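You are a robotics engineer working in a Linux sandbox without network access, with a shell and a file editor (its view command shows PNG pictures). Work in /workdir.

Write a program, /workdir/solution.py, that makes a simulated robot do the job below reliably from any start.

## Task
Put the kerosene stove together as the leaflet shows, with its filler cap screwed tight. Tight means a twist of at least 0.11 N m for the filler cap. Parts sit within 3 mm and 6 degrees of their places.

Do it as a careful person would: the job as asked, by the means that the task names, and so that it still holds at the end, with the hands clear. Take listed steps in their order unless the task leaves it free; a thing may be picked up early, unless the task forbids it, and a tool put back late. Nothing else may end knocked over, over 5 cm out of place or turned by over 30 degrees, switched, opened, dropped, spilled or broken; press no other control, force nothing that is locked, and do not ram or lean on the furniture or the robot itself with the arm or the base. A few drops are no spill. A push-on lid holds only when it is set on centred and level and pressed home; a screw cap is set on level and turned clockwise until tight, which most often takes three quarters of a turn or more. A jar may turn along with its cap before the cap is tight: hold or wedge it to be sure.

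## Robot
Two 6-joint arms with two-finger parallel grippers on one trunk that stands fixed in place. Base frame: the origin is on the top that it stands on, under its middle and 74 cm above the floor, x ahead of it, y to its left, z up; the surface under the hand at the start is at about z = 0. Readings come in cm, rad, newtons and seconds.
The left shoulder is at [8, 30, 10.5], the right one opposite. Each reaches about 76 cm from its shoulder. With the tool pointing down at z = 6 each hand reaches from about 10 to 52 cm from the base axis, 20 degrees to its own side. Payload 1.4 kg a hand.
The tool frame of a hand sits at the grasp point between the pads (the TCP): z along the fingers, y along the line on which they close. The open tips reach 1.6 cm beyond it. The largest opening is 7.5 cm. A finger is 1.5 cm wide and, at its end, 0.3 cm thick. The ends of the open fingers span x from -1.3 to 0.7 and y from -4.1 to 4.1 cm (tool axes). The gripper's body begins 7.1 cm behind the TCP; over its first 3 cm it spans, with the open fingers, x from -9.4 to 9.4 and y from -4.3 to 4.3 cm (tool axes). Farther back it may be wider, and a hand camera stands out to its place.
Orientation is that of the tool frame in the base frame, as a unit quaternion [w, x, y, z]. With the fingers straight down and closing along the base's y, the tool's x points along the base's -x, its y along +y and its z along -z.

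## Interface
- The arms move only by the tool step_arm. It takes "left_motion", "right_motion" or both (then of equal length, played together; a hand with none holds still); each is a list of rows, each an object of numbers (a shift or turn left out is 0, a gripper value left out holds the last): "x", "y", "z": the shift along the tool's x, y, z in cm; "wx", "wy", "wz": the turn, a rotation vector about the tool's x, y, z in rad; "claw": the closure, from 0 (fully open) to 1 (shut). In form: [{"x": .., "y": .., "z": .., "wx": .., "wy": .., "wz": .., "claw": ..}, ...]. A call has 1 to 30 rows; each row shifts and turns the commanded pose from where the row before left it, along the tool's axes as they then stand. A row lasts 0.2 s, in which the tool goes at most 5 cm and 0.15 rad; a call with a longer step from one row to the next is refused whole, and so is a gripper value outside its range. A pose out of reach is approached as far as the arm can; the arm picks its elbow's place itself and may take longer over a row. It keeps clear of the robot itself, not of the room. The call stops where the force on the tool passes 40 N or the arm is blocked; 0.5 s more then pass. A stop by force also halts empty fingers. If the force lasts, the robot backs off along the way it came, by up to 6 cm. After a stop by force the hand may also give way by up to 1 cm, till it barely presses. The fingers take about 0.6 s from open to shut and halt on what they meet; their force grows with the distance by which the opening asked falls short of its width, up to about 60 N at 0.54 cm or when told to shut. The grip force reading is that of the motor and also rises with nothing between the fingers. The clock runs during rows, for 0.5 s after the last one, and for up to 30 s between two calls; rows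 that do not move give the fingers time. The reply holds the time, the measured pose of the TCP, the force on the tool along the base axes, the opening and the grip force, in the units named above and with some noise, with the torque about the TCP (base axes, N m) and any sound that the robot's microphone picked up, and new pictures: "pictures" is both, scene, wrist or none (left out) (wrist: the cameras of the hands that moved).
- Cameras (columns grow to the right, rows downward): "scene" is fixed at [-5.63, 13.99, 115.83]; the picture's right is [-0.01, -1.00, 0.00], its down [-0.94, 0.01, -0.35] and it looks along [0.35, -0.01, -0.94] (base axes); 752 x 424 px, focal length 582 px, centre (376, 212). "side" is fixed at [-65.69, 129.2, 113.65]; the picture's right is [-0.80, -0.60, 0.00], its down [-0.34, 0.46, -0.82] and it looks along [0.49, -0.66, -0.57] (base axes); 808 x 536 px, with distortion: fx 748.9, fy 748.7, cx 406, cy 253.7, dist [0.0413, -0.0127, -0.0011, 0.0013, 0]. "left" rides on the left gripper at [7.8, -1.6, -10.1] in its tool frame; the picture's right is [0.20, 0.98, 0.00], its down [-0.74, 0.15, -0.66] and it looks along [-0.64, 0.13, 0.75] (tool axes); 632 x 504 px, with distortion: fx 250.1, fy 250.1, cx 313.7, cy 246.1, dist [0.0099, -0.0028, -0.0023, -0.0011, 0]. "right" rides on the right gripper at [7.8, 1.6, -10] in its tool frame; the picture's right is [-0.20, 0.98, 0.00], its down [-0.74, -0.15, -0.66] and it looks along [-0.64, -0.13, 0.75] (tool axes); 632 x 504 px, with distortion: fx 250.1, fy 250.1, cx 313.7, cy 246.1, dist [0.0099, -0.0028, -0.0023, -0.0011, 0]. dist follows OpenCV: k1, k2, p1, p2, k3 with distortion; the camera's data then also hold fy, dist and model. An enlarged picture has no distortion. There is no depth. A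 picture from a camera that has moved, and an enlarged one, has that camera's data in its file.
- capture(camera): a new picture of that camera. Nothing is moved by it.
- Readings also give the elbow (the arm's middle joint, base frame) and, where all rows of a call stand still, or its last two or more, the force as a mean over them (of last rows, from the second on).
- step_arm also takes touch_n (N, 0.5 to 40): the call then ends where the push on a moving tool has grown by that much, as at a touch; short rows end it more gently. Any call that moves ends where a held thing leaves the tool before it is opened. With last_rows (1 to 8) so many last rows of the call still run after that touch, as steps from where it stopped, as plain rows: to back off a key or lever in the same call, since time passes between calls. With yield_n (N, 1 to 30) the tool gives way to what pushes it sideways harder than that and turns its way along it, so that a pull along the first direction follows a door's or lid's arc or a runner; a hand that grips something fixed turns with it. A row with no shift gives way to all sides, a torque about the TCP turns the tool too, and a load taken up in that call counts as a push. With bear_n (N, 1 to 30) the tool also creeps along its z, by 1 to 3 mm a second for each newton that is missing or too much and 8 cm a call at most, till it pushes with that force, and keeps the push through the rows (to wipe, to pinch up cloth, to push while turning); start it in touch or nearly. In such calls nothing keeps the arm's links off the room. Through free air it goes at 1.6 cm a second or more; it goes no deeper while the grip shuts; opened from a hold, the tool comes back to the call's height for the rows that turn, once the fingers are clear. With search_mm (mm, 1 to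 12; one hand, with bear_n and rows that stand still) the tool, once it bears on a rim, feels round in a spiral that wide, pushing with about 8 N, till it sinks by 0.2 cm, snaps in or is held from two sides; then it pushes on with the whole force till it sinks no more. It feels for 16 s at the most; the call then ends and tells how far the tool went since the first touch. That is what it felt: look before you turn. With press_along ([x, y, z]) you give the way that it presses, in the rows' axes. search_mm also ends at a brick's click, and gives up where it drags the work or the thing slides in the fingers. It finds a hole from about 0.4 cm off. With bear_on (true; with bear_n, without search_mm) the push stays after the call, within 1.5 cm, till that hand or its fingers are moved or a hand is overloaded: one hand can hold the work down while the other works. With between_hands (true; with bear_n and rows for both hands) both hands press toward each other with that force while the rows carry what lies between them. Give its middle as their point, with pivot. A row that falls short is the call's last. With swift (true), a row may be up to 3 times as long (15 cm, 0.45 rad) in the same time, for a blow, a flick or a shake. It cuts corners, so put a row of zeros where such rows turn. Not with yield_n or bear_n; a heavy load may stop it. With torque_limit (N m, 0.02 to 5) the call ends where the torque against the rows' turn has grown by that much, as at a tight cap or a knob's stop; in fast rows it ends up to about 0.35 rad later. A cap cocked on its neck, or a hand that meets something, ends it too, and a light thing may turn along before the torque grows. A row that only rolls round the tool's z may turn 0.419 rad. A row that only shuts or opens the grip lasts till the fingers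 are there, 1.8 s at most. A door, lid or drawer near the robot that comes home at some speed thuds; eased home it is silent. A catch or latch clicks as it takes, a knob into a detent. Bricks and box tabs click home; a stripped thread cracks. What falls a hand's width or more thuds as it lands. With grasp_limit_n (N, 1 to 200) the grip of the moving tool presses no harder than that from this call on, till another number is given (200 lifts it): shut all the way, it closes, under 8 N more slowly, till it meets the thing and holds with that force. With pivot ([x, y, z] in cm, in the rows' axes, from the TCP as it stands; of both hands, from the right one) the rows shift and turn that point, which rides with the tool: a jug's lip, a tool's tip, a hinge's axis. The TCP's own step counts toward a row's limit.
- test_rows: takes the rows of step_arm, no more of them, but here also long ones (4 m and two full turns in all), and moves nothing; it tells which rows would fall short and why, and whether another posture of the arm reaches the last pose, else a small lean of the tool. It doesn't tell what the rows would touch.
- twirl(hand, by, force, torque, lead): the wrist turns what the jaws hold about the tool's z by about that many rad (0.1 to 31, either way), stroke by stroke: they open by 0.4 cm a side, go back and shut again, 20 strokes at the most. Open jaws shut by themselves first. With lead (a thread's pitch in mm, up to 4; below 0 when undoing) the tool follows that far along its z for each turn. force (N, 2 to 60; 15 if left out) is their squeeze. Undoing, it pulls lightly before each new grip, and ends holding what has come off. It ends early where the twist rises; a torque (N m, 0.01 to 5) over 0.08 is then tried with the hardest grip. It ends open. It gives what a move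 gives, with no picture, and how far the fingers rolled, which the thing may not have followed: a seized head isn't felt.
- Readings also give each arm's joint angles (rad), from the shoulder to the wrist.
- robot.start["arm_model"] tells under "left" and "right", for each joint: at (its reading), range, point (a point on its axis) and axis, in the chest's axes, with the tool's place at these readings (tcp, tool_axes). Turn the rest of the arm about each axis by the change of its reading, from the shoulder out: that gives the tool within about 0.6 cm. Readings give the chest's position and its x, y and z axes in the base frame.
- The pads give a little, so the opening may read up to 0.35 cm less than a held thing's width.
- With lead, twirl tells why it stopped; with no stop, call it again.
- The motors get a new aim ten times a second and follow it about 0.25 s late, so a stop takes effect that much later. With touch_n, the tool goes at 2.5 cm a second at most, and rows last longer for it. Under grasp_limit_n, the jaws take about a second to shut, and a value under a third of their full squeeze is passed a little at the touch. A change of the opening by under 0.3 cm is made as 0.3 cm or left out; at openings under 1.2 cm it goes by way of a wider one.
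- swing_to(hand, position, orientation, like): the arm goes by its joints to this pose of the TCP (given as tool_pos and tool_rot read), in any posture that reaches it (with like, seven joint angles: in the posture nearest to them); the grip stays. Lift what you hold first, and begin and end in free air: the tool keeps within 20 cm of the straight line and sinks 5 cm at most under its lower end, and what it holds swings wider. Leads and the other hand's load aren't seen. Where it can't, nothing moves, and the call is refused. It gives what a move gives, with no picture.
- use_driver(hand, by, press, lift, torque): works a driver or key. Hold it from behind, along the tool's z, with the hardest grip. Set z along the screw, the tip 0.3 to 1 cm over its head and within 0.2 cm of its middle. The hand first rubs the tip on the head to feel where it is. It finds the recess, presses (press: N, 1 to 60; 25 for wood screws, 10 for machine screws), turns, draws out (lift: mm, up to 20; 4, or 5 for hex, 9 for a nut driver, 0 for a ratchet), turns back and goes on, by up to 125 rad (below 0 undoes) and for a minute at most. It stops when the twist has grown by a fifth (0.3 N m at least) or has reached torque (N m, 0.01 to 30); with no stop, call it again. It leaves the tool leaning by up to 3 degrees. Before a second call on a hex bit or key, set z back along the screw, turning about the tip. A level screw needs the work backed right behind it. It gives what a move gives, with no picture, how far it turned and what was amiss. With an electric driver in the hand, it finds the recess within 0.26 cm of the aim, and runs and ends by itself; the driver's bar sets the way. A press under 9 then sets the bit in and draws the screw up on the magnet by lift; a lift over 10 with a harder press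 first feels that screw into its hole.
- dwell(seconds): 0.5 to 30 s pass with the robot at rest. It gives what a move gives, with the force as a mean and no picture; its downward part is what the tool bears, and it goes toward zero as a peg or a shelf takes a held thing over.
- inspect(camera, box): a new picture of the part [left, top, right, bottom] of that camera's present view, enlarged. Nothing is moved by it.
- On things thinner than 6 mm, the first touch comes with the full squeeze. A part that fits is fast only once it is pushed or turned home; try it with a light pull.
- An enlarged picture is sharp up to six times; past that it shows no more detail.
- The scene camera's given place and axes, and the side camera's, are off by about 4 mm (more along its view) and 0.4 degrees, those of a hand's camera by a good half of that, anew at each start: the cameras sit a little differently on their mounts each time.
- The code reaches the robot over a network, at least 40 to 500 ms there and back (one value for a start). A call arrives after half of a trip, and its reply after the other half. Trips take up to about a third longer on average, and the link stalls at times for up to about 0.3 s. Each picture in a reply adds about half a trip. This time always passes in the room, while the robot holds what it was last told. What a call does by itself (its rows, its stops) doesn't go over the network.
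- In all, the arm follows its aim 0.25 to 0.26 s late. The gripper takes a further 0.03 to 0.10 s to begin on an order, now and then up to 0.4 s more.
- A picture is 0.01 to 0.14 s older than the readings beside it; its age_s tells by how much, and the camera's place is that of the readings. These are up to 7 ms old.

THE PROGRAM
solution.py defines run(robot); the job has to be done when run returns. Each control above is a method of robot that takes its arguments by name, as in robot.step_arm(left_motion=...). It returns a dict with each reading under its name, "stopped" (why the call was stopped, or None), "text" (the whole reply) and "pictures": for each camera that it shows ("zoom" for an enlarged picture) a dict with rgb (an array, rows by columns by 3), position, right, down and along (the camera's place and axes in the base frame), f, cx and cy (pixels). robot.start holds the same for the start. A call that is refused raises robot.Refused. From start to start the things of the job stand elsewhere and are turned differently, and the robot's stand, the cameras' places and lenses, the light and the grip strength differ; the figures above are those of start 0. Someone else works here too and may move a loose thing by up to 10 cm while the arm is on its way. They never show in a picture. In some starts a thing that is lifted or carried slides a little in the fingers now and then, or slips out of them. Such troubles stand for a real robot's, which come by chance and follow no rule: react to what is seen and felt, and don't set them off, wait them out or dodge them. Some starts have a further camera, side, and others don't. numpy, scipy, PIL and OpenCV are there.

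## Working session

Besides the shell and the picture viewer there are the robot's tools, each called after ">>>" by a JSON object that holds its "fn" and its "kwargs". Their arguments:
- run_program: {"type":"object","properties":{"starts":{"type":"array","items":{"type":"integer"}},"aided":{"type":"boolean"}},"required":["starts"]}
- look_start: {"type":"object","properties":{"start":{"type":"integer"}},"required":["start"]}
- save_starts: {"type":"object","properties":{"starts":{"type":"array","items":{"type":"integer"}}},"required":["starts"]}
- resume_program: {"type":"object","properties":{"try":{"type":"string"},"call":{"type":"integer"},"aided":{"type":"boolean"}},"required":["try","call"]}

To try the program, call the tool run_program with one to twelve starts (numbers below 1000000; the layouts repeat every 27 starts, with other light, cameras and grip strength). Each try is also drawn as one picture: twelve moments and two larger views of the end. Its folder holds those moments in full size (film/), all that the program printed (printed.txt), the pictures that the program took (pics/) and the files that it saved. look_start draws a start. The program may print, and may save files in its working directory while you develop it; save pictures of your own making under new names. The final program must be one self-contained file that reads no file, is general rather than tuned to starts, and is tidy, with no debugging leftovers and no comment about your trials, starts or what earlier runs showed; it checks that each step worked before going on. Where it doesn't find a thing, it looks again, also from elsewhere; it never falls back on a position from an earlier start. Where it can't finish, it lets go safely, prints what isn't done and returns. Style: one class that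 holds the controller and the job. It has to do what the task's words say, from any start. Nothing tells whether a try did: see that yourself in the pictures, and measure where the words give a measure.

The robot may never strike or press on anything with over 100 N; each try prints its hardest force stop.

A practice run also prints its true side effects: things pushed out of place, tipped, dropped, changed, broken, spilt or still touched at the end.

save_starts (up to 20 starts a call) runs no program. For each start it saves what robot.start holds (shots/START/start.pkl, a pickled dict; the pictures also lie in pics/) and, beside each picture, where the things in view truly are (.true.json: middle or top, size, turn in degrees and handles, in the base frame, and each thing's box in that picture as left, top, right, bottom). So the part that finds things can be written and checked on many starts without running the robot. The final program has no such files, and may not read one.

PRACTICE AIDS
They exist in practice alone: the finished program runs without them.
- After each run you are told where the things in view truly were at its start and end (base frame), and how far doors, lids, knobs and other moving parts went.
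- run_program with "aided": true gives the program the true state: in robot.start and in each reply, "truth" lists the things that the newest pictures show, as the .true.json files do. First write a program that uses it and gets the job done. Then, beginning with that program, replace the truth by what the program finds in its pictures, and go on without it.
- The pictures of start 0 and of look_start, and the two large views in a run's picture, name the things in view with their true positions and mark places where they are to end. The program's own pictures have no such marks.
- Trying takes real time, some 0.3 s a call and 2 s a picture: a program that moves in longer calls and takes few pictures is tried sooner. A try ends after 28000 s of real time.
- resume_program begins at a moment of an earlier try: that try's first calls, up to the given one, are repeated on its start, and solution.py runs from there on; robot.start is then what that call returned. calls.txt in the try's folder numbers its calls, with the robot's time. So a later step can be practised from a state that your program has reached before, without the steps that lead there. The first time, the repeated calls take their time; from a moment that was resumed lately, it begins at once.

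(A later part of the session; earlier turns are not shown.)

View /tmp/ends2.png

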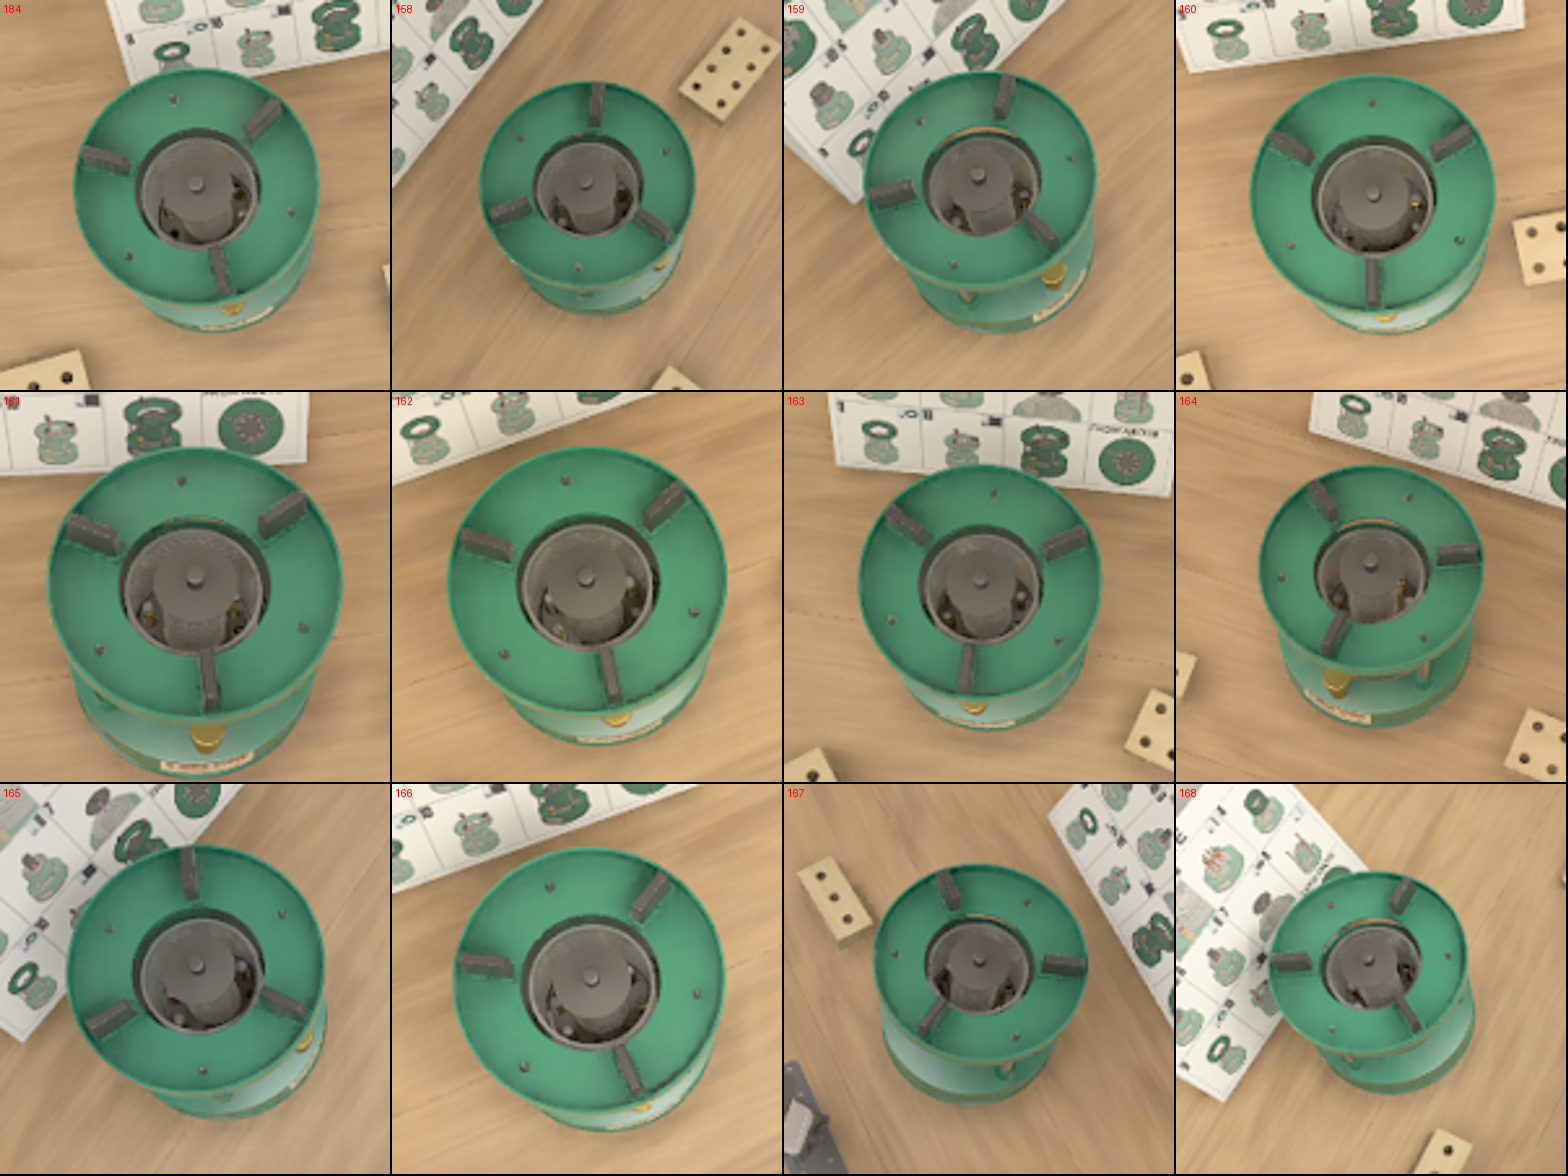

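View /tmp/rec0.png

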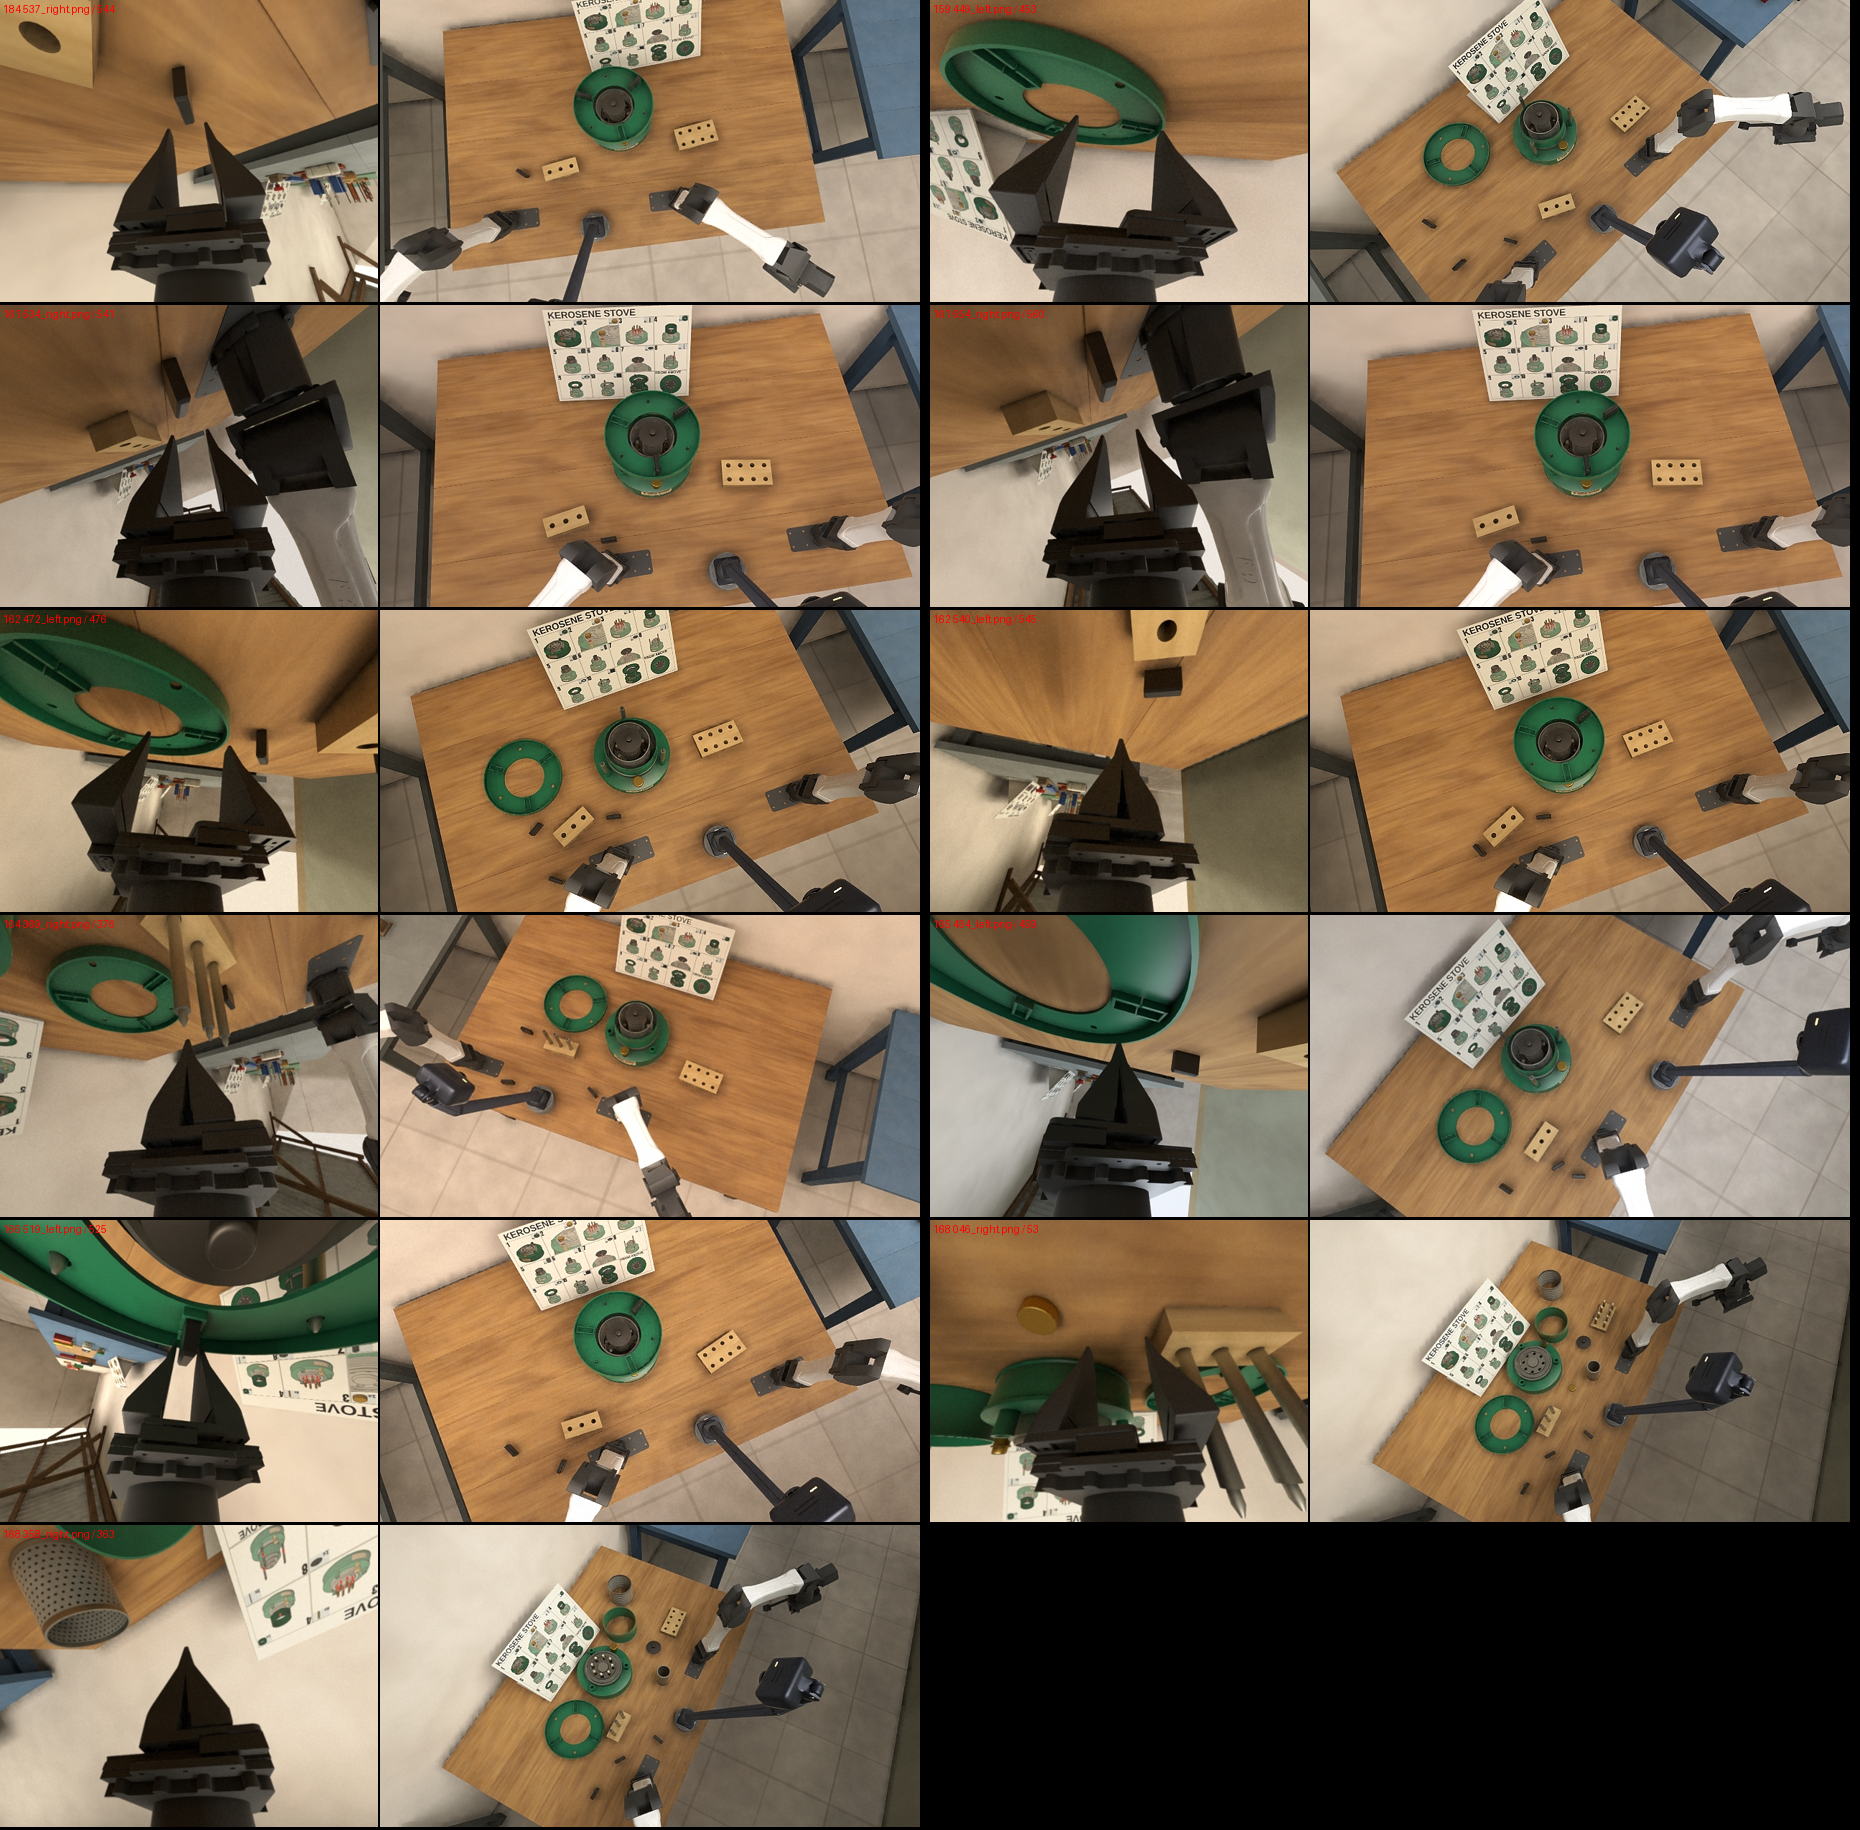

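View /tmp/m.png

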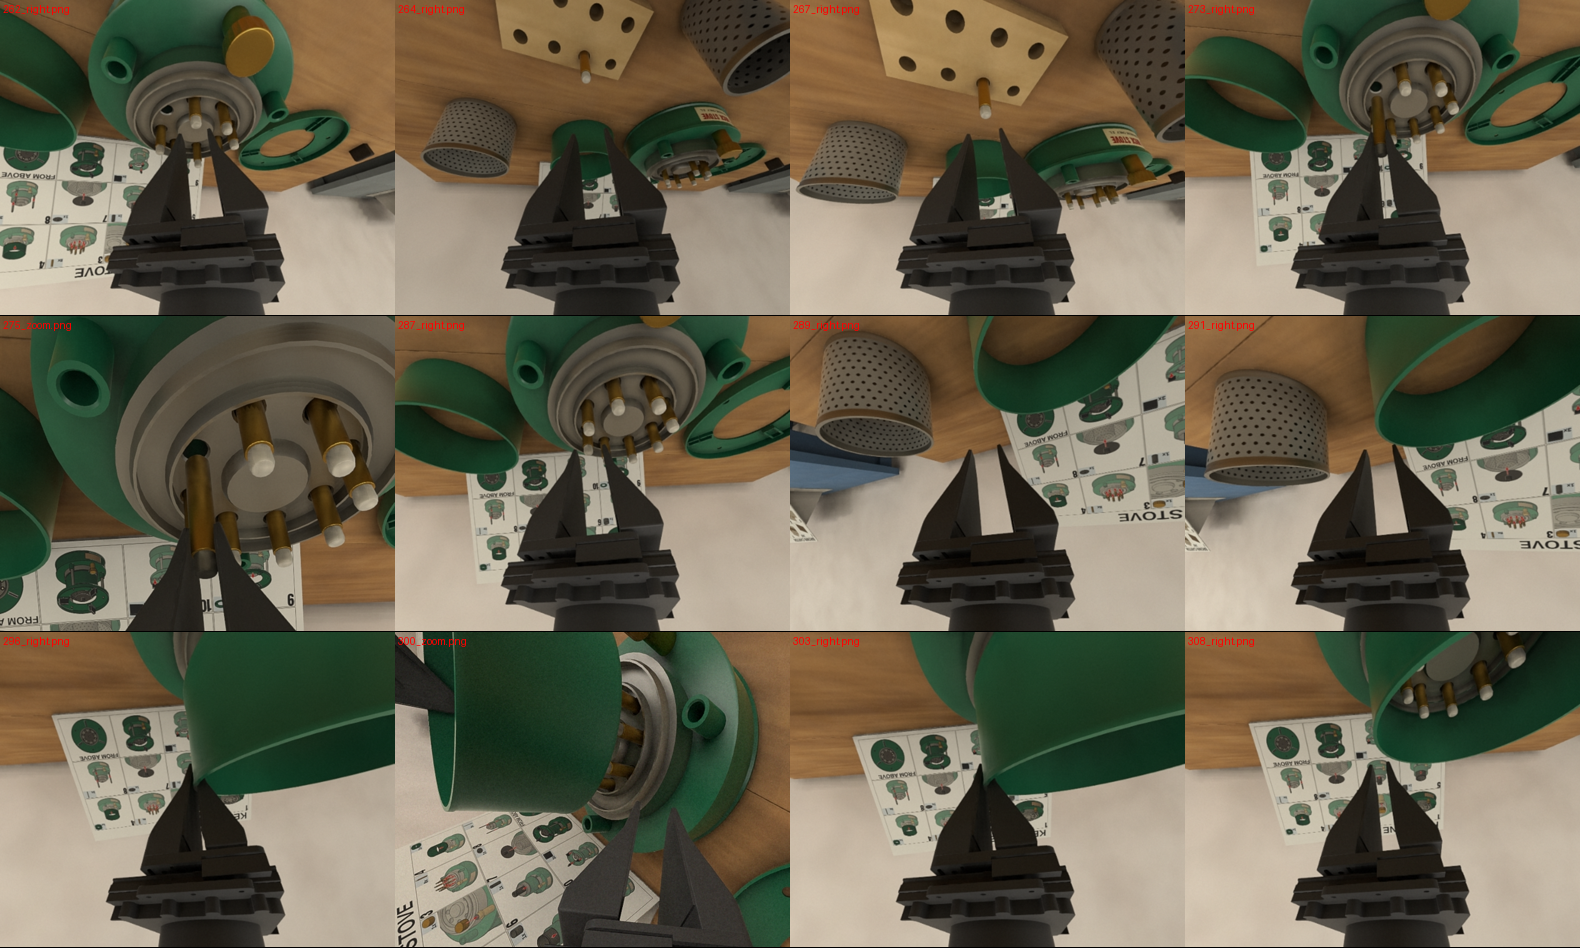

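```bash
cd /workdir; cmp solution.py runs/039_start168/solution.py && echo "same as tested"; grep -n -i -E "truth|open\(|pickle|imread|imwrite|debug|todo|trial|sys\.path|print\(" solution.py; grep -n -E "^(import|from|class) " solution.py; grep -n "^CAP_TORQUE" solution.py; cat runs/039_start*/printed.txt | sort | uniq -c
```

```text
same as tested
2340:        print("Not in place: " + ", ".join(undone) if undone else "The stove is put together.")
2348:            print(f"Stopped, as {trouble}.")
7:from contextlib import suppress
8:from itertools import product
10:import cv2
11:import numpy as np
12:from scipy.optimize import linear_sum_assignment
13:from scipy.sparse.csgraph import dijkstra
14:from scipy.spatial.transform import Rotation
19:class Record:
869:class Trouble(Exception):
877:class Stopped(Trouble):
881:class NoWay(Trouble):
889:class StoveBuilder:
327:CAP_TORQUE = 0.2
     12 The stove is put together.
```

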